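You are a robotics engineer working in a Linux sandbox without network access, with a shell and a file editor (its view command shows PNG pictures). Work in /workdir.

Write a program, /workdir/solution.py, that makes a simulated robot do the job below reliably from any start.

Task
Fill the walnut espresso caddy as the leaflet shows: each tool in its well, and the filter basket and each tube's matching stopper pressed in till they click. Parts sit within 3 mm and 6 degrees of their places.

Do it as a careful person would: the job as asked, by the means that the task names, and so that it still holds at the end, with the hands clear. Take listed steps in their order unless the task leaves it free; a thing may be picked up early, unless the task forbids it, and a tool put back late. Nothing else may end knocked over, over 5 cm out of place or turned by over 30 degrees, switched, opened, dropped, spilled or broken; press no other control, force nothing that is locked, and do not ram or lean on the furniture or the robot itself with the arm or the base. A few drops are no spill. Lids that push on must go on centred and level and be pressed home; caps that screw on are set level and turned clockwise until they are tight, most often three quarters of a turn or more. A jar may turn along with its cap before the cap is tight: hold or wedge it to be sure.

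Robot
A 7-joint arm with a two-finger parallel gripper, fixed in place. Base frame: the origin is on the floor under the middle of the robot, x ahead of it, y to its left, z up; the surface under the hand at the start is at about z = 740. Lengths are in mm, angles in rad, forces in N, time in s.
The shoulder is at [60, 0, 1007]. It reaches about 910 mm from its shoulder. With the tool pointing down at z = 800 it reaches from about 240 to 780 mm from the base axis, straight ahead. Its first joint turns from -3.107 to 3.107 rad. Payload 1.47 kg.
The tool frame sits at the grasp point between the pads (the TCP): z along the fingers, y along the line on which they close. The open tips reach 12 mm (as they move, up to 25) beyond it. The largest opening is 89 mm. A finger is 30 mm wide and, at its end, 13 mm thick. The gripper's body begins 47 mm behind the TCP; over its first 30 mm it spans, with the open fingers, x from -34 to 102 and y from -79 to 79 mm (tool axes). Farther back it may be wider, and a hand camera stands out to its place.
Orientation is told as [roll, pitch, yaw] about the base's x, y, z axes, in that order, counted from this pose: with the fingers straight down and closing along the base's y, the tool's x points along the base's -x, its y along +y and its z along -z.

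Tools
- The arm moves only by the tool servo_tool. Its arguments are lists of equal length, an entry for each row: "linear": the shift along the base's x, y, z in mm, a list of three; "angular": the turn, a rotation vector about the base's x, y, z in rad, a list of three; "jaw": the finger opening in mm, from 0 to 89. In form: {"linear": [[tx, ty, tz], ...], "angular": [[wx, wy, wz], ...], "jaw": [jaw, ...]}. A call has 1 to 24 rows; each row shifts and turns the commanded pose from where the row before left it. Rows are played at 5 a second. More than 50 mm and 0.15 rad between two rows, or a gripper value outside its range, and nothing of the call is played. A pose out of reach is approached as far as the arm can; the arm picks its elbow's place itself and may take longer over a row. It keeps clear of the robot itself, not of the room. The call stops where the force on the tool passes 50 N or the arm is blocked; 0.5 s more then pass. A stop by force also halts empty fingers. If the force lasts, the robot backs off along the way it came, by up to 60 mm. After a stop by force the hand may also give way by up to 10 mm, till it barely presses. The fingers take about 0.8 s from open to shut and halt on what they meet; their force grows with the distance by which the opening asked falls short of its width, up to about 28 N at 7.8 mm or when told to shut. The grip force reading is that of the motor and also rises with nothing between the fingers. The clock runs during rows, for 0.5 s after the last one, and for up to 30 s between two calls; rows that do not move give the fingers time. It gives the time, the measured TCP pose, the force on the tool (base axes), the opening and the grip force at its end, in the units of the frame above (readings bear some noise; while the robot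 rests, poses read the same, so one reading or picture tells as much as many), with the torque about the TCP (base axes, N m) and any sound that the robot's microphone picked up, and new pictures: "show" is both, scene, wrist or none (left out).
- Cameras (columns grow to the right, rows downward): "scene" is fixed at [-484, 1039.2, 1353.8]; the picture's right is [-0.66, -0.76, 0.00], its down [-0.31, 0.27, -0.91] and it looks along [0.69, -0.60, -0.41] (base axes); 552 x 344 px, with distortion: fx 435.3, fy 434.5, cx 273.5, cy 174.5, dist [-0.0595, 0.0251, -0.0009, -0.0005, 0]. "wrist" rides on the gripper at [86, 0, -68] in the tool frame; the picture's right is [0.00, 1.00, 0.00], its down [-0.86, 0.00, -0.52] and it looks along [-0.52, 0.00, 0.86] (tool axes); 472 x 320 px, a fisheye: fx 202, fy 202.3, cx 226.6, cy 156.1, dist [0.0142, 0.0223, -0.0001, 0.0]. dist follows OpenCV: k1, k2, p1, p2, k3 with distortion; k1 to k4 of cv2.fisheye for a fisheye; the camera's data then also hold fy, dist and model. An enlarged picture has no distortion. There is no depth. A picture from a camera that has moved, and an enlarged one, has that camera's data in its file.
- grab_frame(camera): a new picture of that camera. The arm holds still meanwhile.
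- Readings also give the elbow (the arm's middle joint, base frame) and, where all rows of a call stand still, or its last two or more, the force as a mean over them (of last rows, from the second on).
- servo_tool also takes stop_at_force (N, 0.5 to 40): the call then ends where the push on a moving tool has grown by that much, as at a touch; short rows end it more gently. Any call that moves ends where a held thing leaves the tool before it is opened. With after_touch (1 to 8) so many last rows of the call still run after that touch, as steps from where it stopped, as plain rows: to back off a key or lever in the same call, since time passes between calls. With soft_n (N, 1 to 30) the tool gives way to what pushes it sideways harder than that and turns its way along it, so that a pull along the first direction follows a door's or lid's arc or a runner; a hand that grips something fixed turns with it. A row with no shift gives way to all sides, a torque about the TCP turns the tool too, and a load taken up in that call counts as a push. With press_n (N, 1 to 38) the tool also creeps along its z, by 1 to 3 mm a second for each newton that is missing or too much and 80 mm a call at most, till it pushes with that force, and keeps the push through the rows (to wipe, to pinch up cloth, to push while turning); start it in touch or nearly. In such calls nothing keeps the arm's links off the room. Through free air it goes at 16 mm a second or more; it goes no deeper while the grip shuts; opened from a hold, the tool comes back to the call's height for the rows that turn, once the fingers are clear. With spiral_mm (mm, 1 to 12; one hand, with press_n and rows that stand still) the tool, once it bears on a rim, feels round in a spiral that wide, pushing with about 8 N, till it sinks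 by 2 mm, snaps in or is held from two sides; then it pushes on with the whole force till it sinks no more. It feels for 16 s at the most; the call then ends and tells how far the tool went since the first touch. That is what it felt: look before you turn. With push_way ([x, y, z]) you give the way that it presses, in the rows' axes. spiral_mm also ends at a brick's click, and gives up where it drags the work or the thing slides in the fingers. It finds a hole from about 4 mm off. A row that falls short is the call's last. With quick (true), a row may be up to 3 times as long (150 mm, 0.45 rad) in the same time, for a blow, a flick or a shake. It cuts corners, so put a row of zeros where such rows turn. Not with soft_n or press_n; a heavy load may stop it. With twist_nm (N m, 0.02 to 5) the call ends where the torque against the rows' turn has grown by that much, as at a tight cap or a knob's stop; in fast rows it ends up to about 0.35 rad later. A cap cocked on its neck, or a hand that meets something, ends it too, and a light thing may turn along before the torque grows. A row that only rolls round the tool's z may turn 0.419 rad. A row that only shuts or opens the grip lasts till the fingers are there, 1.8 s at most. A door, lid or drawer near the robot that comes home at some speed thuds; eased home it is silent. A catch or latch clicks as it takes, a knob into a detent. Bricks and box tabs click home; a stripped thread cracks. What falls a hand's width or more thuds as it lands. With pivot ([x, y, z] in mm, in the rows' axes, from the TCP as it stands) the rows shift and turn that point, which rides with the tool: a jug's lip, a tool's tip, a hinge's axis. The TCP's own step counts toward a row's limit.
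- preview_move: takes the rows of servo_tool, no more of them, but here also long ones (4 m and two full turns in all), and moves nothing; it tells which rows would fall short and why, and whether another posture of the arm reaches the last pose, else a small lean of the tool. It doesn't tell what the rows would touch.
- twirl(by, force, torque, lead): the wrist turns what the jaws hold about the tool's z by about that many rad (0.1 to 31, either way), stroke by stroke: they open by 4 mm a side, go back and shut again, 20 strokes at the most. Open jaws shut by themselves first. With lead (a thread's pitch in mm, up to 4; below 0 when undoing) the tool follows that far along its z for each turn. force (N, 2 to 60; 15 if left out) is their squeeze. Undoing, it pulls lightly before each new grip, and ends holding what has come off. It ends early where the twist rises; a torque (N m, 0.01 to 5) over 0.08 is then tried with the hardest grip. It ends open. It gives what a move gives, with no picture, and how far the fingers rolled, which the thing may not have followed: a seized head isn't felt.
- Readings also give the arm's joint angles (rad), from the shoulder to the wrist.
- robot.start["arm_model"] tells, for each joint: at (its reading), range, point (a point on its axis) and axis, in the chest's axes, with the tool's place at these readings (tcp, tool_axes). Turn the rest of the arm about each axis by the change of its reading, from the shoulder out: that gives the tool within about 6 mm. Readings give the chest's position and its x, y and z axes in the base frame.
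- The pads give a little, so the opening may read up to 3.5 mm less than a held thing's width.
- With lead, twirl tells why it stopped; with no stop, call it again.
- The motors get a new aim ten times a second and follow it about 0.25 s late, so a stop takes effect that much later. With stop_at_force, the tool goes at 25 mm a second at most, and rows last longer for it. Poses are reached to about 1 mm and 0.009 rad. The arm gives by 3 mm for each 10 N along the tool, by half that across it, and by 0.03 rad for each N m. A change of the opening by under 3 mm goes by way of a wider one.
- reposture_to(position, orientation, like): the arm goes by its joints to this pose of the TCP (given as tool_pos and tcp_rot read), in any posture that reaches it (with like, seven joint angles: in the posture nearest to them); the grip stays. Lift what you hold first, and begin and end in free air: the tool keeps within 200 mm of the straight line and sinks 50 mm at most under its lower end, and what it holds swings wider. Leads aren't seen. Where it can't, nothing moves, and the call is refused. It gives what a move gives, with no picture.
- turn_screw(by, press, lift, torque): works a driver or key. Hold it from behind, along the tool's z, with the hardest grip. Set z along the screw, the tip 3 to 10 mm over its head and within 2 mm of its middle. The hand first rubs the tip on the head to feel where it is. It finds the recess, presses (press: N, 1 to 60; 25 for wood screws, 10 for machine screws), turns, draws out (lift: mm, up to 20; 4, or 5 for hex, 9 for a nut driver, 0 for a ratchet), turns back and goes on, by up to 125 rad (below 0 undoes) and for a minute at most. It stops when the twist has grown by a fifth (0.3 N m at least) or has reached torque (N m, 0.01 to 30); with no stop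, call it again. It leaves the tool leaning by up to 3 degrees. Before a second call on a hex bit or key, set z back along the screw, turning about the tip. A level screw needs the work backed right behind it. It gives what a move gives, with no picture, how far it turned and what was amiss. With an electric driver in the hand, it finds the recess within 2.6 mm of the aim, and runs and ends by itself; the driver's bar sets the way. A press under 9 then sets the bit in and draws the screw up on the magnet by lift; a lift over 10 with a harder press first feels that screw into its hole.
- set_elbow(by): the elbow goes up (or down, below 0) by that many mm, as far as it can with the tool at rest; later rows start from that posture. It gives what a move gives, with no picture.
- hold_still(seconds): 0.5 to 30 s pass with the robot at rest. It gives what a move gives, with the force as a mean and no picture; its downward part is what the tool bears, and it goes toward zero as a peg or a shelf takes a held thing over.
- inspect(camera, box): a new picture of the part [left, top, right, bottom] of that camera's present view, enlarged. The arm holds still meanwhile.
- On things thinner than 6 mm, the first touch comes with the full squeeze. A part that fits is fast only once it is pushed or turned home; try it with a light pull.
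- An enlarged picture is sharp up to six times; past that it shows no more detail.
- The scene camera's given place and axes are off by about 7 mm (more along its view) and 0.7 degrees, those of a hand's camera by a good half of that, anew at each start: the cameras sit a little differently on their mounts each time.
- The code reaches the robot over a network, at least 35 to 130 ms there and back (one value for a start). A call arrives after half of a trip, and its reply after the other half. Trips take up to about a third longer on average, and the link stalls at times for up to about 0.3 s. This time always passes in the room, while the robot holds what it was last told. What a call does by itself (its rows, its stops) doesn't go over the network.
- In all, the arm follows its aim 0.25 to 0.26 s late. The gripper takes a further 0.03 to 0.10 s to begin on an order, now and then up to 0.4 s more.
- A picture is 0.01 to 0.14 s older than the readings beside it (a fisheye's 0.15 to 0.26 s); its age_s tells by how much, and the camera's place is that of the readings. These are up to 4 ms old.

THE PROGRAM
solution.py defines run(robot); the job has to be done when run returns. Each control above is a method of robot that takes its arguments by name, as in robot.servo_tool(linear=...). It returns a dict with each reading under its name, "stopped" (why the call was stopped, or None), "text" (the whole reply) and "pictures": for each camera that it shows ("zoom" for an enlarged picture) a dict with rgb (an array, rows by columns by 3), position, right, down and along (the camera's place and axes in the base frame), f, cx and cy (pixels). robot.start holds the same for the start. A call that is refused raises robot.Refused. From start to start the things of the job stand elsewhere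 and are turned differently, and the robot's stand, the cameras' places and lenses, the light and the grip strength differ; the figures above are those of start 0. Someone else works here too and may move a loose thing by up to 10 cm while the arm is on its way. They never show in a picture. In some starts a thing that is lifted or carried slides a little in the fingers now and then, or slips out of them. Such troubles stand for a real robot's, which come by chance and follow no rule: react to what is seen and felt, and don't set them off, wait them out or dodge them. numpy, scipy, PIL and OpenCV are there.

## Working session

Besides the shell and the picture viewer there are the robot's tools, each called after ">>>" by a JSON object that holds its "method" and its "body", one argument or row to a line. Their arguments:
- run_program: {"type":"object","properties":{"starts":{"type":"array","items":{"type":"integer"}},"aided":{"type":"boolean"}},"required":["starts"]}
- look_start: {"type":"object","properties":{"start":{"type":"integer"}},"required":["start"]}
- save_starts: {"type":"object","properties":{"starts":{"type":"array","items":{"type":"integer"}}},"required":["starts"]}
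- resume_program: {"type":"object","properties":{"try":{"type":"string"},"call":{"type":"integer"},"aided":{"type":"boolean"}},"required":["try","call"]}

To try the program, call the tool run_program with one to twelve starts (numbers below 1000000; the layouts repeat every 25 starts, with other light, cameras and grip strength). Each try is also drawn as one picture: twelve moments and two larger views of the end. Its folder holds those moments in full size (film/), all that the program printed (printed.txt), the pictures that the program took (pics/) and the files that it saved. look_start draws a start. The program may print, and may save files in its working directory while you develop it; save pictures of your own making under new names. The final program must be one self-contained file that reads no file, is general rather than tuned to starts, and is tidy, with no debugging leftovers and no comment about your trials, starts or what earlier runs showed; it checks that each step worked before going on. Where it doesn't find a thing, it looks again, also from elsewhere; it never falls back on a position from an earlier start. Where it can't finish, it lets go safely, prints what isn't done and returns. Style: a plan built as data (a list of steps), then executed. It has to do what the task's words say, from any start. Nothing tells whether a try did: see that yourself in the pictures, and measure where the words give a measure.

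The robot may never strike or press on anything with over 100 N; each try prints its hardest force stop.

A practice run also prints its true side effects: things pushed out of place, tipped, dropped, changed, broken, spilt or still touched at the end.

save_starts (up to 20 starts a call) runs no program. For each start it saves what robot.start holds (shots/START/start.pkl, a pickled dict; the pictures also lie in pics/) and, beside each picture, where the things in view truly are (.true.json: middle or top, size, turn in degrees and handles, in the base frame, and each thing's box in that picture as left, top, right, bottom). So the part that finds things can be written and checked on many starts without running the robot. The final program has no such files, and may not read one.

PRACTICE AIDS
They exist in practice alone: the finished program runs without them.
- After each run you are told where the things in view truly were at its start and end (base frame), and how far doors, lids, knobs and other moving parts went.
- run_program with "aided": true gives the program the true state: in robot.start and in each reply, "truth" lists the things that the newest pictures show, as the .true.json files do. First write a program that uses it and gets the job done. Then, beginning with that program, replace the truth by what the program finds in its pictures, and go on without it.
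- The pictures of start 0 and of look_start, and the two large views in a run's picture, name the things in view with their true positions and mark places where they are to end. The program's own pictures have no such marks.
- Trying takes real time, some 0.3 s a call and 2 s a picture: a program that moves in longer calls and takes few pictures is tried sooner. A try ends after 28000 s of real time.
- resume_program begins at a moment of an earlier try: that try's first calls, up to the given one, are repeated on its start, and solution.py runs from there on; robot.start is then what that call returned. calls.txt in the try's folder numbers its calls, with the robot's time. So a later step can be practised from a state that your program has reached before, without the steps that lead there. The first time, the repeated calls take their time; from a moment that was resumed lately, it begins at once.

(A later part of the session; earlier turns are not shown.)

```bash
cd /workdir && cat src/h_arm.py src/i_room.py
```

```text
# ---------------------------------------------------------------------------------------------------- the arm

DOWNWARD = np.diag([-1.0, 1.0, -1.0])
JAW_OPEN = 89
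GIVE = np.array([0.15, 0.15, 0.3])  # mm for each N


class Trouble(Exception):
    """A step did not go as planned."""


class Chain:
    """The arm's kinematics. It works on stacks of postures, and favours those with the elbow up."""

    def __init__(self, start):
        model, chest = start["arm_model"], pose(start["chest position"], np.transpose(start["chest axes"]))
        self.reference, self.limits = np.array(model["at"]), np.array(model["range"])
        self.points, self.axes = apply(chest, model["point"]), unit(model["axis"]) @ chest[:3, :3].T
        self.tool = chest @ pose(model["tcp"], np.transpose(model["tool_axes"]))
        self.shoulder = self.points[1]

    def forward(self, joints):
        """The tool's poses, and a point on each joint's axis with its direction."""
        frames, points, axes = np.tile(np.eye(4), (len(joints), 1, 1)), [], []
        for point, axis, by in zip(self.points, self.axes, (joints - self.reference).T):
            points.append(frames[:, :3, :3] @ point + frames[:, :3, 3])
            axes.append(frames[:, :3, :3] @ axis)
            turns = Rotation.from_rotvec(np.outer(by, axis)).as_matrix()
            frames = frames @ poses(point - turns @ point, turns)
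        return frames @ self.tool, np.stack(points, 1), np.stack(axes, 1)

    def solve(self, tools):
        """The postures for a stack of tool poses, and how awkward each is: infinite where it is out of reach."""
        bearing = np.arctan2(*(tools[:, 1::-1, 3] - self.shoulder[1::-1]).T)
        roll = np.arctan2(tools[:, 1, 0] + tools[:, 0, 1], tools[:, 0, 0] - tools[:, 1, 1])
        joints = np.tile([0, 0.2, 0, 1.7, 0, 1.3, 0], (len(tools), 1))
        joints[:, 0], joints[:, 6] = bearing, bearing - roll
        for care in [1] * 8 + [0] * 5:
            reached, points, axes = self.forward(joints)
            turn = Rotation.from_matrix(tools[:, :3, :3] @ reached[:, :3, :3].swapaxes(1, 2)).as_rotvec()
            error = np.c_[(tools - reached)[:, :3, 3] / 300, turn]
            rates = np.concatenate([np.cross(axes, reached[:, None, :3, 3] - points) / 300, axes], 2)
            unroll = care * np.array([0, 0, 0.02, 0, 0.002, 0, 0])
            pull = rates @ error[..., None] - (unroll * joints)[..., None]
            step = np.linalg.solve(rates @ rates.swapaxes(1, 2) + np.diag(unroll + 2e-4), pull)[..., 0]
            joints += step / np.maximum(abs(step).max(1, keepdims=True) / 0.5, 1)
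        joints[:, 6] = (joints[:, 6] + np.pi) % (2 * np.pi) - np.pi
        room = np.minimum(joints - self.limits[:, 0], self.limits[:, 1] - joints).min(1)
        agility = np.linalg.svd(rates, compute_uv=False)[:, -1]
        fine = (abs(error).max(1) < 1e-3) & (room > 0.08) & (agility > 0.09) & (joints[:, 3] > 0.5)
        rolled, flat_wrist = np.square(joints[:, [2, 4]]) @ (0.5, 0.05), 2 * np.clip(0.35 - joints[:, 5], 0, 0.5)
        return joints, np.where(fine, (0.1 / agility) ** 2 + 0.1 / room + rolled + flat_wrist, np.inf)

    def forearm(self, joints):
        """Frames at the wrist's middle and some way up the forearm, for a stack of postures."""
        _, points, axes = self.forward(joints)
        return [poses(points[:, 5] - back * axes[:, 4], np.tile(np.eye(3), (len(joints), 1, 1))) for back in (0, 90)]


class Arm:
    """The robot's controls. It keeps the tool's measured pose, and the aim: the pose that the tool was last told."""

    def __init__(self, robot):
        self.robot, self.chain = robot, Chain(robot.start)
        self.camera = Camera(robot.start["pictures"]["wrist"])
        self.sounds, self.still = "", False
        self.note(robot.start)
        self.aim, self.jaw = self.tool, self.opening

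    def note(self, reply):
        self.tool = pose(reply["tool_pos"], Rotation.from_euler("xyz", reply["tcp_rot"]).as_matrix() @ DOWNWARD)
        self.joints, self.opening = np.array(reply["joint angles"]), reply["grip_width"]
        self.force, self.stopped = np.array(reply.get("mean force", reply["wrist_force"])), reply["stopped"]
        self.sounds += str(reply.get("heard", ""))

    def call(self, control, **arguments):
        try:
            self.note(getattr(self.robot, control)(**arguments))
        except self.robot.Refused as refusal:
            raise Trouble(f"the robot refused: {refusal}") from refusal
        self.still = control == "hold_still"

    def rest(self):
        if not self.still:
            self.call("hold_still", seconds=0.5)

    def rows(self, count, shift=(0, 0, 0), turn=(0, 0, 0), **options):
        self.call("servo_tool", linear=[list(map(float, shift))] * count, angular=[list(map(float, turn))] * count,
                  jaw=[float(self.jaw)] * count, **options)

    def grip(self, opening):
        self.jaw = min(opening, JAW_OPEN)
        self.rows(1)

    def slide(self, goal, step=30, **options):
        """Moves straight toward a pose. Tells whether it got there without a stop."""
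        shift, turn = difference(self.aim, goal)
        count = int(np.clip(np.ceil(max(np.linalg.norm(shift) / step, np.linalg.norm(turn) / 0.1)), 1, 24))
        self.rows(count, shift / count, turn / count, **options)
        self.aim = goal
        if self.stopped:
            left = np.dot(goal[:3, 3] - self.tool[:3, 3], unit(shift))
            share = left / max(np.linalg.norm(shift), abs(left), 1e-6)
            self.aim = shifted(turned(goal, -turn * share, goal[:3, 3]), -unit(shift) * left)
        return not self.stopped

    def move(self, goal, step=30):
        """Moves straight to a pose through free air. A stop that no force explains is passed over once."""
        if not self.slide(goal, step) and ("force" in self.stopped or not self.slide(goal, step)):
            raise Trouble(self.stopped)

    def swing(self, goal, joints):
        """Goes to a pose by turning all joints evenly."""
        orientation = Rotation.from_matrix(goal[:3, :3] @ DOWNWARD).as_euler("xyz")
        self.call("reposture_to", position=goal[:3, 3].tolist(), orientation=orientation.tolist(), like=joints.tolist())
        self.aim = self.tool if self.stopped else goal
        if self.stopped:
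            raise Trouble(self.stopped)

    def align(self, goal):
        """Moves till the measured pose is the goal, as nearly as the joints' friction allows."""
        for gain in (1, 1, 0.7, 0.7):
            self.rest()
            shift, turn = difference(self.tool, goal)
            if np.hypot(*shift[:2]) < 0.25 and abs(shift[2]) < 1.5 and np.linalg.norm(turn) < 0.01:
                return
            self.move(shifted(turned(self.aim, gain * turn, self.aim[:3, 3]), gain * shift), 4)

    def feel_in(self, force):
        """Feels in a spiral for the hole under the held part, pushes it in, and takes the load off again."""
        self.rows(6, press_n=force, spiral_mm=3.5, push_way=(-UP).tolist())
        self.rest()
        self.aim = shifted(self.tool, -self.force * GIVE)
        self.slide(self.tool)

    def look(self, target, radius):
        """An enlarged picture of a ball about the target."""
        self.rest()
        reply = self.robot.inspect(camera="wrist", box=self.camera.box(self.tool, target, radius))
        return View(reply["pictures"]["zoom"], self.tool, self.opening, self.camera)


# ---------------------------------------------------------------------------------------------------- the room to move in

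def box_points(boxes, pitch):
    """Points all over the faces of boxes."""
    points = []
    for box in boxes:
        ticks = [np.linspace(low, high, 2 + int((high - low) / pitch)) for low, high in box]
        grid = np.array(np.meshgrid(*ticks)).reshape(3, -1).T
        points.append(grid[(grid[..., None] == np.array(box)).any((1, 2))])
    return np.vstack(points)


def hand_points(*openings):
    fingers = [box_points(finger_boxes(min(opening, JAW_OPEN)), 11) for opening in openings]
    return np.vstack([*fingers, box_points(HAND_BOXES[:-1], 15), box_points(HAND_BOXES[-1:], 33)])


def post(x, y, radius, top):
    return ring(radius, top, 20) + (x, y, 0)


# The board with its rings, brush holder and cradle, and the caddy with its pins, in the caddy's frame.
FIXTURES = [box_corners([(middle - half, middle + half) for middle, half in zip(BOARD_MIDDLE, BOARD_HALF)]
                        + [(TABLE_TOP, BOARD_TOP)]),
            *[post(x, 167, 19, BOARD_TOP + 13) for x in (-125, -65, -5)], post(55, 167, 14, BOARD_TOP + 21),
            box_corners([(228, 240), (53, 91), (BOARD_TOP, BOARD_TOP + 14)]),
            caddy_block(np.eye(4)), post(20, -19, 3, 16), post(20, -51, 3, 16)]


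class Relief:
    """Height maps of all that stands on the table, widened by each of several margins."""
    MARGINS = (1, 3, 6, 10, 16, 25)
    CORNER, SIZE = np.array([-750, -600, 0]), (1500, 1200)

    def __init__(self, caddy, slabs):
        self.frame = caddy @ pose(self.CORNER)
        self.maps = np.full((len(self.MARGINS), *self.SIZE[::-1]), TABLE_TOP, np.float32)
        local = [apply(inverse(self.frame), slab) for slab in slabs] + [slab - self.CORNER for slab in FIXTURES]
        for slab in sorted(local, key=lambda points: points[:, 2].max()):
            hull, top = cv2.convexHull(np.round(slab[:, :2] * 4).astype(np.int32)), float(slab[:, 2].max())
            for heights, margin in zip(self.maps, self.MARGINS):
                cv2.fillConvexPoly(heights, hull, top, shift=2)
                cv2.polylines(heights, [hull], True, top, 2 * margin - 1, shift=2)

    def gaps(self, frames, points, maps=slice(None)):
        """For each map and frame: how high the lowest of the frame's points is over the map."""
        local = (inverse(self.frame) @ frames)[:, :3].astype(np.float32)
        x, y, z = (local[..., :3] @ np.float32(points).T + local[..., 3:]).swapaxes(0, 1)
        column, row = (np.clip(v + 0.5, 0, size - 1).astype(np.int32) for v, size in zip((x, y), self.SIZE))
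        cell = row * self.SIZE[0] + column
        return np.array([(z - heights.ravel()[cell]).min(1) for heights in self.maps[maps]])

    def tightness(self, tools, points):
        """How tight a place each pose is for these points of the tool: infinite where they would touch."""
        gaps = self.gaps(tools, points)
        sideways = np.take(self.MARGINS, (gaps[1:] > 0).sum(0))
        return np.where(gaps[0] > 1.4, 4 / sideways + 1.5 / np.maximum(gaps[0], 1.4), np.inf)

    def hides(self, eye, points):
        """Which points cannot be seen from the eye."""
        path = points[:, None] + unit(eye - points)[:, None] * np.arange(1.5, 130, 3)[:, None]
        x, y, z = np.moveaxis(apply(inverse(self.frame), path), -1, 0)
        column, row = (np.clip(v + 0.5, 0, size - 1).astype(int) for v, size in zip((x, y), self.SIZE))
        return (z < self.maps[0, row, column] - 0.5).any(1)

    def free_spots(self, shoulder, radius, count):
        """The roomiest places on the board, favouring those at an easy distance from the shoulder."""
        room = cv2.distanceTransform(np.uint8(abs(self.maps[0] - BOARD_TOP) < 0.1), cv2.DIST_L2, 5)
        rows, columns = np.nonzero(room > radius)
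        spots = apply(self.frame, np.c_[columns, rows, np.full(len(rows), BOARD_TOP)])
        merit = np.minimum(room[rows, columns], radius + 45) - 0.2 * abs(np.hypot(*(spots - shoulder).T[:2]) - 440)
        for _ in range(count):
            if np.isfinite(merit).any():
                spot = spots[merit.argmax()]
                merit[np.linalg.norm(spots - spot, axis=1) < 70] = -np.inf
                yield spot
```

```bash
cd /workdir && cat src/j_parts.py
```

```text
# ---------------------------------------------------------------------------------------------------- handling the parts

@dataclass(frozen=True)
class Part:
    """A part of the job: how it is gripped and where it belongs."""
    kind: str
    width: float  # between the pads
    band: tuple  # the stretch of its axis on which the pads may bear
    aims: tuple  # places on that axis to grip at, the best first
    well: str
    foot: float  # the seated foot's height over the caddy's top
    entry: float  # how deep the foot goes in
    carrier: str = ""  # the part that it clicks into
    spare: float = 0  # how far short of its seat the fingers let it go
    thumb: float = 0  # the opening with which the finger tips press it home

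    @property
    def shape(self):
        return SHAPES[self.kind]

    @property
    def taking(self):
        """The openings from and to which the fingers move to take the part."""
        return self.width + 14, self.width

    @property
    def leaving(self):
        return self.width, self.width + 8

    def seat(self, caddy):
        return caddy @ pose((*WELLS[self.well][:2], self.foot))

    def sits(self, caddy, T):
        """Whether the pose T is in the seat; a part that clicks in may still lack its last push."""
        local = inverse(self.seat(caddy)) @ T
        off = apply(local, self.shape.middle) - self.shape.middle
        turn = angle(local[:3, 2], UP) if self.shape.round else np.linalg.norm(difference(np.eye(4), local)[1])
        return np.hypot(*off[:2]) < 2.5 and -2.5 < off[2] < (4 if self.carrier else 2.2) and turn < 0.09


PARTS = {
    **{f"{colour} tube": Part(f"{colour} tube", 25, (4, 83), (62, 44), colour, -24, 24) for colour in COLOURS},
    **{f"{colour} stopper": Part(f"{colour} stopper", 27, (9, 20), (16, 13.5, 20), colour, 52, 9, f"{colour} tube", 2, 5)
       for colour in COLOURS},
    "brush": Part("brush", 14, (4, 62), (60, 40), "brush", -24, 24),
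    "cup": Part("cup", 53, (3, 57), (48, 36), "cup", -20, 20),
    "inner glass": Part("glass", 42, (3, 55), (46, 34), "inner glass", -16, 16),
    "outer glass": Part("glass", 42, (3, 55), (46, 34), "outer glass", -16, 16),
    "tamper": Part("tamper", 33.5, (57, 65), (61, 55), "tamper", -12, 12),
    "leveller": Part("leveller", 56.5, (4, 33), (33, 24), "leveller", -12, 12),
    "portafilter": Part("portafilter", 22.5, (56, 134), (68, 82), "portafilter", -10, 10),
    "basket": Part("basket", 59, (25, 26), (25.5,), "portafilter", -3, 25, "portafilter", 9, 46),
}
SEARCH_ORDER = ("leveller", "cup", *(f"{colour} {kind}" for kind in ("tube", "stopper") for colour in COLOURS),
                "portafilter", "tamper", "basket", "inner glass", "outer glass", "brush")
PITCHES = np.unique(np.outer((-1, 1), (0, 10, 20, 30, 40, 45, 50, 55, 60, 75, 90, 105, 120, 135, 150, 165, 180)))
DEPTHS = (12, 7.5, 5, 2.5, 0.5, -1.5)  # how far the finger tips pass the place that they aim at
FOREARM = np.vstack([ring(55, -15, 12), ring(30, -50, 8), ring(0, -58, 1)])
SPINS = poses(0, euler("z", np.arange(0, 360, 15)[:, None]))


def possible_holds(part):
    """The tool's poses in the part's frame at which the pads get a good bite, and the cost of each."""
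    shape, tip, found = part.shape, fingertip(part.width), []
    band, hand = np.outer(np.linspace(*part.band, 30), UP), hand_points(part.width + 5)
    rolls = [0] if shape.round else [0, -20, 20, 180, 160, 200]
    for pitch, (rank, aim), depth, roll in product(PITCHES, enumerate(part.aims), DEPTHS, rolls):
        hold = pose(UP * aim, euler("yz", (pitch, roll)) @ DOWNWARD) @ pose(UP * (depth - tip))
        x, _, z = apply(inverse(hold), band).T
        bite = np.minimum(15 - abs(x), np.minimum(tip - z, z - tip + 36)).max()
        hold = shape.bodies[-1].frame @ hold
        if bite > 4 and not any(body.holds(apply(hold, hand), -1.5).any() for body in shape.bodies):
            foot_out_of_sight = max(-inverse(hold)[0, 3], 0) / 80
            found.append((hold, 6 / min(bite, 11) + 0.3 * rank + foot_out_of_sight))
    return map(np.array, zip(*found))


def levelled(shape, T):
    """A round part's pose, spun so that its y is level."""
    if not shape.round or abs(T[2, 2]) > 0.9995:
        return T
    return T @ pose(turn=UP * np.arctan2(T[2, 1], T[2, 0]))


class Planner:
    """Chooses how to hold a part and where to take it: to its seat, or else to a better place for a new grip."""

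    def __init__(self, part, chain, caddy, relief):
        self.part, self.shape, self.chain, self.caddy, self.relief = part, part.shape, chain, caddy, relief

    def options(self, T, holds, costs, openings, most_tilt=1.1):
        """For each hold: its cost with that of having the hand on the part at T, and the best pose for that."""
        tools = levelled(self.shape, T) @ (SPINS if self.shape.round else SPINS[:1]) @ holds[:, None]
        tilt, slant = np.arccos(np.clip(-tools[..., 2, 2], -1, 1)), tools[..., 2, 1]
        total = np.where((tilt < most_tilt) & (abs(slant) < 0.45), 3 * (tilt / most_tilt) ** 2 + 4 * slant ** 2, np.inf)
        total += costs[:, None]
        hand = hand_points(*openings)
        for measure in (lambda some: self.relief.tightness(some, hand), self.strain):
            live = np.isfinite(total) & (total < total.min() + 8)
            total[~live] = np.inf
            if live.any():
                total[live] += measure(tools[live])
        return total.min(1), tools[np.arange(len(holds)), total.argmin(1)]

    def strain(self, tools):
        """The cost to the arm of being at these poses, and of rising from them."""
        joints, awkward = self.chain.solve(tools)
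        gaps = np.min([self.relief.gaps(frames, FOREARM, [3])[0] for frames in self.chain.forearm(joints)], axis=0)
        return np.where(gaps > 8, awkward + 0.2 * self.chain.solve(shifted(tools, 150 * UP))[1], np.inf)

    def seats(self):
        yield shifted(self.part.seat(self.caddy), UP * self.part.spare), 0

    def standing_places(self):
        turns = [0] if self.shape.round else np.arange(8) * np.pi / 4
        radius = (self.shape.radius if self.shape.round else self.shape.reach) + 12
        for spot, turn in product(self.relief.free_spots(self.chain.shoulder, radius, 4), turns):
            yield self.set_down(spot, pose(turn=UP * turn)[:3, :3]), 0

    def lying_places(self):
        """Poses on its side, each with the cost of standing it up from there."""
        holds, costs = possible_holds(self.part)
        costs[abs(holds[:, 2, 2] + 0.66) > 0.2] = np.inf
        standing = [self.options(T, holds, costs, self.part.leaving)[0] for T, _ in self.standing_places()]
        costs = np.min(standing, axis=0, initial=np.inf)
        for spot in self.relief.free_spots(self.chain.shoulder, self.shape.reach + 12, 3) if self.shape.round else ():
            for heading in range(0, 360, 45):
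                T = self.set_down(spot, euler("yz", (90, heading)))
                yield T, self.options(T, holds, costs, self.part.taking)[0].min()

    def set_down(self, spot, turn):
        return resting(self.shape, self.caddy, poses(spot - turn @ self.shape.middle, turn[None]))[0]

    def destination(self, holds, costs, seat=True):
        """The index of the best hold, the tool's pose when the part is put down, and whether that is in its seat."""
        best = (np.inf, None, None, False)
        stages = (0, self.seats, 0.4), (6, self.standing_places, 1.1), (11, self.lying_places, 1.1)
        for detour, places, most_tilt in stages[not seat:]:
            if best[0] < costs.min() + 1.5 * detour:
                break
            for T, onward in places():
                total, tools = self.options(T, holds, costs + detour + onward, self.part.leaving, most_tilt)
                if total.min() < best[0]:
                    best = (total.min(), total.argmin(), tools[total.argmin()], detour == 0)
        if best[1] is None:
            raise Trouble("there is no place to take it to")
        return best[1:]

    def pick(self, T, shake):
        """The best hold on the part at T and the tool's pose for it. Shake adds chance, for a try in another way."""
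        holds, costs = possible_holds(self.part)
        costs += shake * np.random.default_rng(shake).random(len(costs))
        costs, tools = self.options(T, holds, costs, self.part.taking)
        if not np.isfinite(costs).any():
            raise Trouble("the hand cannot get at it")
        index = self.destination(holds, costs)[0]
        return holds[index], tools[index]

    def thumb(self, T):
        """The tool's pose with the finger tips 5 mm over the top of the part at T."""
        hold = pose(UP * (self.shape.height + 5 + fingertip(self.part.thumb)), DOWNWARD)
        costs, tools = self.options(T, hold[None], np.zeros(1), [self.part.thumb])
        if not np.isfinite(costs[0]):
            raise Trouble("the hand cannot get at it")
        return tools[0]
```

```bash
cd /workdir && cat src/k_job.py src/l_plan.py; cat dev.py; cat build.py
```

```text
# ---------------------------------------------------------------------------------------------------- the job

FREE_HEIGHT = BOARD_TOP + 125  # over the caddy's top: the empty hand passes here over any part, seen or not
VIEW_TURNS = euler("zyz", list(product(range(0, 360, 45), (0, 12, 24, 36, 48), range(0, 360, 30))))


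class Job:
    """What is known of the scene, and the steps of the work."""

    def __init__(self, robot):
        self.arm = Arm(robot)
        self.shoulder = self.arm.chain.shoulder
        self.caddy = self.ahead(0)
        self.scenery, self.loose, self.seated, self.clicked = [], {}, set(), set()
        self.held = self.hold = None
        self.survey_shifts = cycle((0, 50, -50))

    # ------------------------------------------------------------------------------------------------ getting about

    def ahead(self, bearing):
        """A frame on the table at an easy reach."""
        return pose((*self.shoulder[:2], CADDY_HEIGHT), UP * (bearing - np.pi / 2)) @ pose((0, 420, 0))

    def known(self, without=None):
        """The poses of the parts in the scene, leaving out the named one and what sits in it."""
        seats = {name: PARTS[name].seat(self.caddy) for name in self.seated}
        return {name: T for name, T in {**self.loose, **seats}.items()
                if name != without and not (PARTS[name].carrier == without and PARTS[name].sits(self.caddy, T))}

    def relief(self, without=None):
        things = [(PARTS[name].shape, T) for name, T in self.known(without).items()] + self.scenery
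        column = post(*self.shoulder[:2], 90, self.shoulder[2] - 20)
        return Relief(self.caddy, [column] + [apply(T, slab) for shape, T in things for slab in shape.slabs])

    def planner(self, name):
        return Planner(PARTS[name], self.arm.chain, self.caddy, self.relief(name))

    def moving_points(self):
        """Points of the hand and of what it holds, in the tool's frame."""
        load = [apply(inverse(self.hold), PARTS[self.held].shape.points)] if self.held else []
        return np.vstack([hand_points(self.arm.opening), *load])

    def travel(self, goal):
        """Goes to a pose from above, crossing at the lowest height that is clear."""
        arm, relief, points = self.arm, self.relief(), self.moving_points()
        floor = self.caddy[2, 3] + (TABLE_TOP if self.held else FREE_HEIGHT)
        height, lack = min(arm.aim[2, 3], goal[2, 3]), 0
        for _ in range(25):
            height += lack + 2 * (lack > 0)
            ends = lifted(np.array([arm.aim, goal]), height)
            joints, awkward = arm.chain.solve(ends)
            path = arm.chain.forward(np.linspace(*joints, 40))[0]
            lack = max(18 - relief.gaps(path, points, [-1]).min(), floor - apply(path, points)[..., 2].min())
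            if lack <= 0:
                break
        if lack > 0 or not np.isfinite(awkward[1]):
            raise Trouble("there is no clear way there")
        if height > arm.aim[2, 3]:
            arm.move(ends[0], 15)
        arm.swing(ends[1], joints[1])
        if height > goal[2, 3]:
            arm.move(goal, 15)
        if np.linalg.norm(difference(arm.tool, goal)[0]) > 5:
            raise Trouble("the arm fell short")

    def face(self, target, wish, distance, relief, sideways=(0, 0, 0), apart_from=None):
        """Brings the camera to see the target from about the wished direction, with the hand over all parts."""
        directions, turns = VIEW_TURNS[:, :, 2], VIEW_TURNS @ DOWNWARD @ euler("y", 17)
        tools = poses(target + distance * directions - turns @ self.arm.camera.mount[:3, 3], turns)
        points = self.moving_points()
        extra = np.maximum(self.caddy[2, 3] + FREE_HEIGHT + 8 - apply(tools, points)[..., 2].min(1), 0) / directions[:, 2]
        tools = shifted(tools, extra[:, None] * directions)
        joints, cost = self.arm.chain.solve(tools)
        cost += 12 * (1 - directions @ unit(wish)) + 2 * (1 + turns[:, 2, 2]) - 2 * turns[:, :, 0] @ sideways
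        cost += extra / 60 + 0.1 * abs(joints - self.arm.joints).sum(1)
        cost += 3 * (relief.gaps(poses(target, VIEW_TURNS), np.outer(range(15, 130, 5), UP), [1])[0] < 0)
        if apart_from is not None:
            cost += 60 * np.maximum(directions @ unit(apart_from - target) - 0.78, 0)
        cost[relief.gaps(tools, points, [-1])[0] < 25] = np.inf
        if not np.isfinite(cost).any():
            raise Trouble("the place cannot be brought into view")
        self.travel(tools[cost.argmin()])

    # ------------------------------------------------------------------------------------------------ looking

    def look(self, target, radius):
        """A view of the scene, in which a held part is masked."""
        view = self.arm.look(target, radius)
        if self.held:
            view.mask(apply(view.tool @ inverse(self.hold), PARTS[self.held].shape.hull))
        return view

    def find_caddy(self):
        """Finds the caddy in a wide view and fits it in four closer ones, which also calibrate the camera."""
        camera, mount = self.arm.camera, self.arm.camera.mount
        for bearing in (0, -0.7, 0.7, -1.4, 1.4):
            relief, area, views = self.relief(), self.ahead(bearing), []
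            self.face(area[:3, 3], UP, 430, relief, area[:3, 1])
            caddy = spot_caddy(self.look(area[:3, 3], 750))
            for wish, sideways in (((-4, -1), (1, 0)), ((4, -1), (-1, 0)), ((4, 2), (0.6, 0.8)), ((-4, 4), (-0.6, 0.8))):
                self.face(caddy[:3, 3], caddy[:3, :3] @ (*wish, 10), 300, relief, caddy[:3, :2] @ sideways)
                views.append(self.look(caddy[:3, 3], 165))
            caddy, support = fit_caddy(views, caddy, (12, 8, 5, 3, 2, 1.5, 1.5), calibrate=not self.loose)
            if support > 0.3:
                self.caddy = caddy
                camera.white = board_colour(views, caddy)
                return
            camera.mount = mount
        raise Trouble("the caddy is not in sight")

    def refit_caddy(self, views):
        caddy, support = fit_caddy(views, self.caddy, (4, 2.5, 1.5, 1.2), hidden=self.relief().hides)
        if support < 0.25:
            self.find_caddy()
            self.survey()
            raise Trouble("the caddy had moved")
        self.caddy = caddy

    def evidence(self, views, explained=()):
        """What the views show, leaving out the named parts."""
        scenery = [apply(T, shape.hull) for shape, T in self.scenery]
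        evidence, known = Evidence(views, self.caddy, [caddy_block(self.caddy), *scenery]), self.known()
        evidence.explain([apply(known[name], PARTS[name].shape.hull) for name in explained])
        return evidence

    def seek(self, name, evidence, region, places, seeds, hints=()):
        """Sightings of a part, best first, without those that lie within another part."""
        part = PARTS[name]
        others = [(PARTS[other].shape, T) for other, T in self.known(name).items() if other != part.carrier]
        found = search(evidence, part.shape, self.caddy, region, places, seeds, hints, self.relief(name).hides)
        return [sighting for sighting in found
                if not any(shape.contains(T, apply(sighting.pose, part.shape.middle)) for shape, T in others)]

    def recheck(self, name, evidence):
        """The sighting of a part at its known pose."""
        return judge(evidence, PARTS[name].shape, self.known()[name], (3, 2, 1.5), hidden=self.relief(name).hides)

    def survey(self):
        """Looks over the whole board and the table round it, and finds every part that is not seated or held."""
        relief, views = self.relief(), []
        columns = np.linspace(-410, 320, 6) + next(self.survey_shifts)
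        for x, y in [*product(columns, [-25]), *product(columns[::-1], [175])]:
            target = apply(self.caddy, (x, y, BOARD_TOP))
            self.face(target, self.caddy[:3, :3] @ (-x / 3000, -0.12, 1), 330, relief)
            views.append(self.look(target, 200))
        self.scenery = self.scenery or find_scenery(views, self.caddy)
        evidence = self.evidence(views)
        self.loose = {name: T for name, T in self.loose.items() if self.recheck(name, evidence).merit > SURE}
        evidence = self.evidence(views, self.known())
        evidence.explain([caddy_block(self.caddy)])
        for places in (3, 6):
            doubtful = {}
            for name in [name for name in SEARCH_ORDER if name not in self.known() and name != self.held]:
                found = self.seek(name, evidence, ((-560, 480), (-150, 400)), places, 3)
                if found and found[0].merit > SURE + 0.1:
                    self.loose[name] = steadied(PARTS[name].shape, found[0].pose)
                    evidence.explain([apply(found[0].pose, PARTS[name].shape.hull)])
                else:
                    doubtful[name] = distinct(PARTS[name].shape, [s.pose for s in found if s.merit > LIKELY], 40)
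            for name, candidates in doubtful.items():
                any(self.track(name, T) for T in candidates[:3])
            evidence = self.evidence(views, self.known())

    def track(self, name, T):
        """Looks from two sides for a part at or near T and notes its pose. Gives the close and the wide views, if seen."""
        part, shape = PARTS[name], PARTS[name].shape
        self.loose[name] = T
        self.seated.discard(name)
        for _ in range(3):
            middle, relief, close, wide = apply(T, shape.middle), self.relief(name), [], []
            across = unit(np.cross(UP, middle - self.shoulder))
            across *= np.sign(np.dot(across, self.arm.tool[:3, 3] - middle) + 1e-6)
            for side in (1, -1):
                self.face(middle, UP + 0.45 * side * across, 220, relief, apart_from=close[0].eye if close else None)
                close.append(self.look(middle, shape.reach + 25))
                wide.append(self.look(middle, 200))
            if part.sits(self.caddy, T):
                self.refit_caddy(wide)
                sighting = self.recheck(name, self.evidence(close))
                if sighting.edges > LIKELY and part.sits(self.caddy, sighting.pose):
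                    self.loose[name] = sighting.pose
                    return close, wide
            x, y, _ = apply(inverse(self.caddy) @ T, shape.patch)
            found = self.seek(name, self.evidence(close), ((x - 30, x + 30), (y - 30, y + 30)), 2, 4, [T])
            if not found or found[0].merit < SURE:
                evidence = self.evidence(wide, self.known(name))
                found = self.seek(name, evidence, ((x - 140, x + 140), (y - 140, y + 140)), 3, 3)
            elif np.linalg.norm(apply(found[0].pose, shape.middle) - middle) < 18:
                self.loose[name] = steadied(shape, found[0].pose)
                return close, wide
            if not found or found[0].merit < LIKELY:
                break
            T = self.loose[name] = found[0].pose
        del self.loose[name]
        return None

    def locate(self, name):
        """Finds a part's exact pose, by new surveys if need be. Gives the close and the wide views, if it is seen."""
        for anew in (False, True, True):
            if anew:
                self.survey()
            views = name in self.loose and self.track(name, self.loose[name])
            if views:
                return views
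        return None

    def watch(self, views, without):
        """Follows up the loose parts that the views no longer show where they were."""
        evidence = self.evidence(views)
        for name, T in list(self.loose.items()):
            in_view = all(view.shows(apply(T, PARTS[name].shape.hull), 8).mean() > 0.8 for view in views)
            if name != without and in_view and self.recheck(name, evidence).merit < LIKELY and not self.track(name, T):
                return self.survey()

    # ------------------------------------------------------------------------------------------------ handling

    def gripping(self):
        return abs(self.arm.opening - PARTS[self.held].width) < 4

    def check_hold(self, radius=0):
        """Measures how the part sits in the fingers. Gives the view, with the part masked."""
        part = PARTS[self.held]
        middle = apply(self.arm.tool @ inverse(self.hold), part.shape.middle)
        view = self.arm.look(middle, max(part.shape.reach + 20, radius))
        if not self.gripping():
            raise Trouble("it slipped out of the fingers")
        sighting = fit_held(view, self.caddy, part, self.hold)
        if sighting.merit < LIKELY:
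            raise Trouble("it is not seen between the fingers")
        self.hold = inverse(sighting.pose) @ view.tool
        view.mask(apply(sighting.pose, part.shape.hull))
        return view

    def pick(self, name, views, shake):
        """Takes a last look at a part from just over it, grips it and lifts it."""
        part, shape, arm, T = PARTS[name], PARTS[name].shape, self.arm, self.loose[name]
        planner = self.planner(name)
        hold, tool = planner.pick(T, shake)
        height = apply(T, shape.hull)[:, 2].max() + 30 - apply(tool, hand_points(part.width))[:, 2].min()
        arm.grip(part.taking[0])
        self.travel(shifted(tool, height * unit(UP - tool[2, 1] * tool[:3, 1])))
        last = self.look(apply(T, shape.middle), shape.reach + 25)
        sighting, middle = self.recheck(name, self.evidence([last])), apply(T, shape.middle)
        aside = np.cross(apply(sighting.pose, shape.middle) - middle, unit(middle - last.eye))
        if sighting.merit < LIKELY + 0.05 or np.linalg.norm(aside) > 2.5:
            raise Trouble("it is no longer where it was")
        exact = steadied(shape, fit_edges([*views, last], shape, T, (2, 1.5), hidden=planner.relief.hides)[0])
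        tool = exact @ inverse(T) @ tool
        arm.slide(tool, 2.5, stop_at_force=5)
        if np.linalg.norm(difference(arm.tool, tool)[0]) > 3.5:
            raise Trouble("the fingers met something on their way")
        arm.grip(0)
        if abs(arm.opening - part.width) > 3:
            raise Trouble("the fingers did not shut on it")
        self.held, self.hold = name, hold
        del self.loose[name]
        arm.move(shifted(arm.aim, UP * 30), 6)
        self.check_hold()

    def put(self, seat=True):
        """Takes the held part to its seat, or to a free place if this hold does not allow that, and lets it go."""
        part, arm = PARTS[self.held], self.arm
        for _ in range(5):
            planned = self.hold
            _, tool, final = self.planner(self.held).destination(planned[None], np.zeros(1), seat)
            place = inverse(self.caddy) @ shifted(tool @ inverse(planned), -UP * part.spare * final)
            self.travel(shifted(self.caddy @ place @ planned, UP * (part.entry * final + 15)))
            view = self.check_hold(80 * final)
            if gap(part.shape, inverse(planned), inverse(self.hold)) > 4:
                continue
            if final:
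                self.refit_caddy([view])
            goal = self.caddy @ place @ self.hold
            if self.insert(part, goal) if final else self.set_down(goal):
                return self.release(self.caddy @ place)
        raise Trouble("it does not go into its place")

    def set_down(self, goal):
        self.arm.move(shifted(goal, UP * 6), 4)
        self.arm.slide(shifted(goal, -UP * 5), 0.7, stop_at_force=2.5)
        return True

    def insert(self, part, goal):
        """Lowers the held part into its hole, feeling for the hole if it meets the rim. Tells whether it went in."""
        arm = self.arm
        arm.sounds = ""
        arm.move(shifted(goal, UP * (part.entry + 5)), 4)
        arm.align(shifted(goal, UP * (part.entry + 5)))
        arm.slide(shifted(arm.aim, -UP * (part.entry + 9)), 1, stop_at_force=5)
        if arm.tool[2, 3] - goal[2, 3] > 0.6 * part.entry and self.gripping():
            arm.feel_in(8)
        if "snap" in arm.sounds:
            self.clicked.add(self.held)
        return arm.tool[2, 3] - goal[2, 3] < 0.6 * part.entry

    def release(self, T):
        self.arm.grip(PARTS[self.held].leaving[1])
        self.loose[self.held], self.held = T, None

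    def let_go(self):
        """After trouble: frees the fingers, first setting down what they still hold."""
        arm = self.arm
        arm.rest()
        if self.held and self.gripping():
            try:
                self.put(seat=False)
            except Trouble:
                for _ in range(8):
                    if not self.gripping() or not arm.slide(shifted(arm.aim, -UP * 40), 2, stop_at_force=3):
                        break
        if self.held:
            T = arm.tool @ inverse(self.hold)
            self.release(resting(PARTS[self.held].shape, self.caddy, T[None])[0])
        elif arm.jaw == 0:
            arm.grip(arm.opening + 14)

    # ------------------------------------------------------------------------------------------------ the steps

    def seat(self, name):
        """Moves a part till it is seen in its seat."""
        part, troubles = PARTS[name], 0
        if part.carrier and part.carrier not in self.seated:
            raise Trouble(f"the {part.carrier} is not in place")
        for _ in range(12):
            try:
                views = self.locate(name)
                if not views or troubles > 6:
                    break
                close, wide = views
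                if part.sits(self.caddy, self.loose[name]):
                    del self.loose[name]
                    self.seated.add(name)
                    return
                self.clicked.discard(name)
                self.watch(wide, name)
                if name in self.loose:
                    self.pick(name, close, troubles)
                    self.put()
            except Trouble as trouble:
                print(f"{name}: {trouble}")
                troubles += 1
                self.let_go()
        raise Trouble("it could not be seated" if name in self.loose else "it is not to be seen")

    def press(self, name):
        """Presses a seated part with the finger tips till it clicks."""
        arm, part = self.arm, PARTS[name]
        if name not in self.seated:
            raise Trouble("it is not in its seat")
        for force in (20, 28, 36):
            if name in self.clicked:
                return
            tool = self.planner(name).thumb(part.seat(self.caddy))
            arm.grip(part.thumb)
            self.travel(tool)
            arm.sounds = ""
            arm.slide(shifted(tool, -UP * (7 + force * GIVE[2])), 0.8, stop_at_force=force)
            arm.move(shifted(tool, UP * 15), 5)
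            if "snap" in arm.sounds:
                self.clicked.add(name)
        if name not in self.clicked:
            raise Trouble("it did not click")

    def review(self):
        """Looks the caddy over, and forgets the seat of any part that is not seen in it."""
        relief, views = self.relief(), []
        for x, side in ((-85, -1), (-85, 1), (80, -1), (80, 1)):
            target = apply(self.caddy, (x, 0, 15))
            self.face(target, self.caddy[:3, :3] @ (0.4 * side, -0.15, 1), 260, relief)
            views.append(self.look(target, 115))
        self.refit_caddy(views)
        evidence = self.evidence(views)
        for name in sorted(self.seated):
            sighting = self.recheck(name, evidence)
            if sighting.edges < LIKELY - 0.1 or not PARTS[name].sits(self.caddy, sighting.pose):
                self.loose[name] = PARTS[name].seat(self.caddy)
                self.seated.remove(name)

    def withdraw(self):
        self.let_go()
        self.arm.grip(JAW_OPEN if self.arm.tool[2, 3] > self.caddy[2, 3] + FREE_HEIGHT else self.arm.jaw)
        self.face(self.caddy[:3, 3], UP, 380, self.relief())

    def is_done(self, step):
        action, *name = step
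        return action in ("seat", "press") and name[0] in self.seated and (action == "seat" or name[0] in self.clicked)


# ---------------------------------------------------------------------------------------------------- the plan

FILLING = [
    *[("seat", f"{colour} tube") for colour in COLOURS],
    *[(action, f"{colour} stopper") for colour in COLOURS for action in ("seat", "press")],
    *[("seat", name) for name in ("brush", "cup", "inner glass", "outer glass", "tamper", "leveller", "portafilter")],
    ("seat", "basket"), ("press", "basket"),
]
# The second pass only repeats what the review found wanting.
PLAN = [("find_caddy",), ("survey",), *FILLING, ("review",), *FILLING, ("withdraw",)]


def run(robot):
    job = Job(robot)
    for step in PLAN:
        if job.is_done(step):
            continue
        try:
            getattr(job, step[0])(*step[1:])
        except Trouble as trouble:
            print(f"{' '.join(step)}: {trouble}")
            if step[0] == "find_caddy":
                break
    left = [" ".join(step) for step in FILLING if not job.is_done(step)]
    print(f"Not done: {', '.join(left)}." if left else "The caddy is filled.")


# ======== development tracing
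import pickle as _pk, time as _tm, traceback as _tb, sys as _sys
np.set_printoptions(suppress=True, linewidth=200, precision=1)
_S = dict(n=0, t=_tm.time(), clock=0, f=None, truth=None)
def L(*a):
    print('%4d %4.0f %4.0f' % (_S['n'], _S['clock'], _tm.time() - _S['t']), *a, file=_S['f'], flush=True)
class Tap:
    def __init__(s, robot, rec):
        s._r, s.start, s.Refused, s._f = robot, robot.start, robot.Refused, rec and open('rec.pkl', 'wb')
        if rec: _pk.dump(robot.start, s._f)
    def __getattr__(s, name):
        def f(**k):
            _S['n'] += 1
            if _S['n'] > 1700: raise SystemExit('too many calls')
            try: r = getattr(s._r, name)(**k)
            except s.Refused as e:
                L('REFUSED', name, str(e)[:200])
                if s._f: _pk.dump((name, k, str(e)), s._f)
                raise
            _S['clock'] = r.get('clock', _S['clock']); _S['truth'] = r.get('truth', _S['truth'])
            if s._f:
                c = dict(r); c['pictures'] = {n: {a: b for a, b in p.items() if a != 'rgb'} for n, p in r.get('pictures', {}).items()}
                _pk.dump((name, k, c), s._f); s._f.flush()
            if r.get('stopped') and 'as much as was asked' not in r['stopped']: L('   STOP', name, r['stopped'][:110])
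            if r.get('heard'): L('   HEARD', r['heard'])
            return r
        return f
def _wrap(owner, name, after):
    get = owner.get if isinstance(owner, dict) else lambda n: getattr(owner, n)
    old = get(name)
    def new(*a, **k):
        r = old(*a, **k); after(r, *a, **k); return r
    if isinstance(owner, dict): owner[name] = new
    else: setattr(owner, name, new)
def _loc(j, T): return '%s t%.1f' % ((inverse(j.caddy) @ T)[:3, 3], np.degrees(angle(T[:3, 2], UP)))
def _sg(s): return 'c%.2f e%.2f' % (s.colour, s.edges)
def _tilt(t): return np.degrees(angle(t[:3, 2], -UP))
_wrap(globals(), 'fit_caddy', lambda r, v, c, *a, **k: L('   caddy', len(v), (inverse(c) @ r[0])[:3, 3], 'yaw %.2f' % np.degrees(difference(c, r[0])[1][2]), 'sup %.2f' % r[1]))
_wrap(globals(), 'find_scenery', lambda r, v, c: L('scenery', [(inverse(c) @ T)[:2, 3] for _, T in r]))
_wrap(globals(), 'fit_held', lambda r, v, c, p, h: L('   held', _sg(r), 'dmid', apply(inverse(v.tool) @ r.pose, p.shape.middle) - apply(inverse(h), p.shape.middle), 'drot', np.degrees(difference(inverse(h), inverse(v.tool) @ r.pose)[1]), 'w', v.opening))
_wrap(Job, 'seek', lambda r, j, n, e, *a, **k: L('  seek', n, len(e.views), *([_loc(j, r[0].pose), _sg(r[0])] + ['| next %.0f %s' % (gap(PARTS[n].shape, s.pose, r[0].pose), _sg(s)) for s in r if gap(PARTS[n].shape, s.pose, r[0].pose) > 4][:1] if r else ['none'])))
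def _rc(r, j, n, e):
    d = inverse(j.known()[n]) @ r.pose; m = PARTS[n].shape.middle
    if len(e.views) != 2 or r.merit < 0.5 or PARTS[n].sits(j.caddy, j.known()[n]): L('  recheck', n, len(e.views), _sg(r), apply(d, m) - m, 't%.1f' % np.degrees(angle(d[:3, 2], UP)))
_wrap(Job, 'recheck', _rc)
_wrap(Planner, 'pick', lambda r, p, T, sh: L('  plan b%.0f tilt %.0f tight %.1f' % (_tilt(r[0]), _tilt(r[1]), p.relief.tightness(r[1][None], hand_points(*p.part.taking))[0]), r[0][:3, 3]))
_wrap(Job, 'release', lambda r, j, T: L('  release', _loc(j, T)))
_wrap(Job, 'seat', lambda r, j, n: L('SEATED', n))
_wrap(Job, 'press', lambda r, j, n: L('PRESSED', n))
_wrap(Arm, 'align', lambda r, a, g: L('   align', difference(g, a.tool)[0], np.degrees(difference(g, a.tool)[1])))
_wrap(Arm, 'feel_in', lambda r, a, f: L('   SPIRAL'))
_wrap(Job, 'insert', lambda r, j, p, g: L('   insert', r, difference(g, j.arm.tool)[0], 'tilt %.0f' % _tilt(g), 'F', j.arm.force))
_wrap(Arm, 'look', lambda r, a, *x: setattr(r, 'n', _S['n']))
def _fit(kind, name, views, T, extra=None):
    _pk.dump(dict(kind=kind, name=name, views=[(v.n, v.tool, v.opening) for v in views], T=T, mount=views[0].camera.mount, white=views[0].camera.white, extra=extra), _S['fits']); _S['fits'].flush()
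_wrap(globals(), 'fit_held', lambda r, v, c, p, h: _fit('held', p.kind, [v], r.pose, h))
_wrap(globals(), 'fit_caddy', lambda r, v, c, *a, **k: _fit('caddy', 'caddy', v, r[0]))
_wrap(Job, 'recheck', lambda r, j, n, e: _fit('recheck', PARTS[n].kind, e.views, r.pose, (j.caddy, j.known()[n])))
_wrap(Job, 'seek', lambda r, j, n, e, *a, **k: r and _fit('seek', PARTS[n].kind, e.views, r[0].pose, j.caddy))
_old_init = Trouble.__init__
def _ti(s, *a): L('TROUBLE', *a); _old_init(s, *a)
Trouble.__init__ = _ti
_run = run
def run(robot, rec=True):
    _S['f'] = open('trace.txt', 'w') if rec else _sys.stdout
    _S['fits'] = open('fits.pkl' if rec else robot.d + '/fits.pkl', 'wb')
    try: _run(Tap(robot, rec))
    except Exception:
        L(_tb.format_exc()); raise
    L('END')
import glob,sys
src=''.join(open(f).read() for f in sorted(glob.glob('/workdir/src/*.py'))).rstrip()+'\n'
open('/workdir/sol.py','w').write(src)
if len(sys.argv)>1:
    extra=''.join(open(f).read() for f in sys.argv[1:] if f!='clean')
    open('/workdir/solution.py','w').write(src+extra)
```

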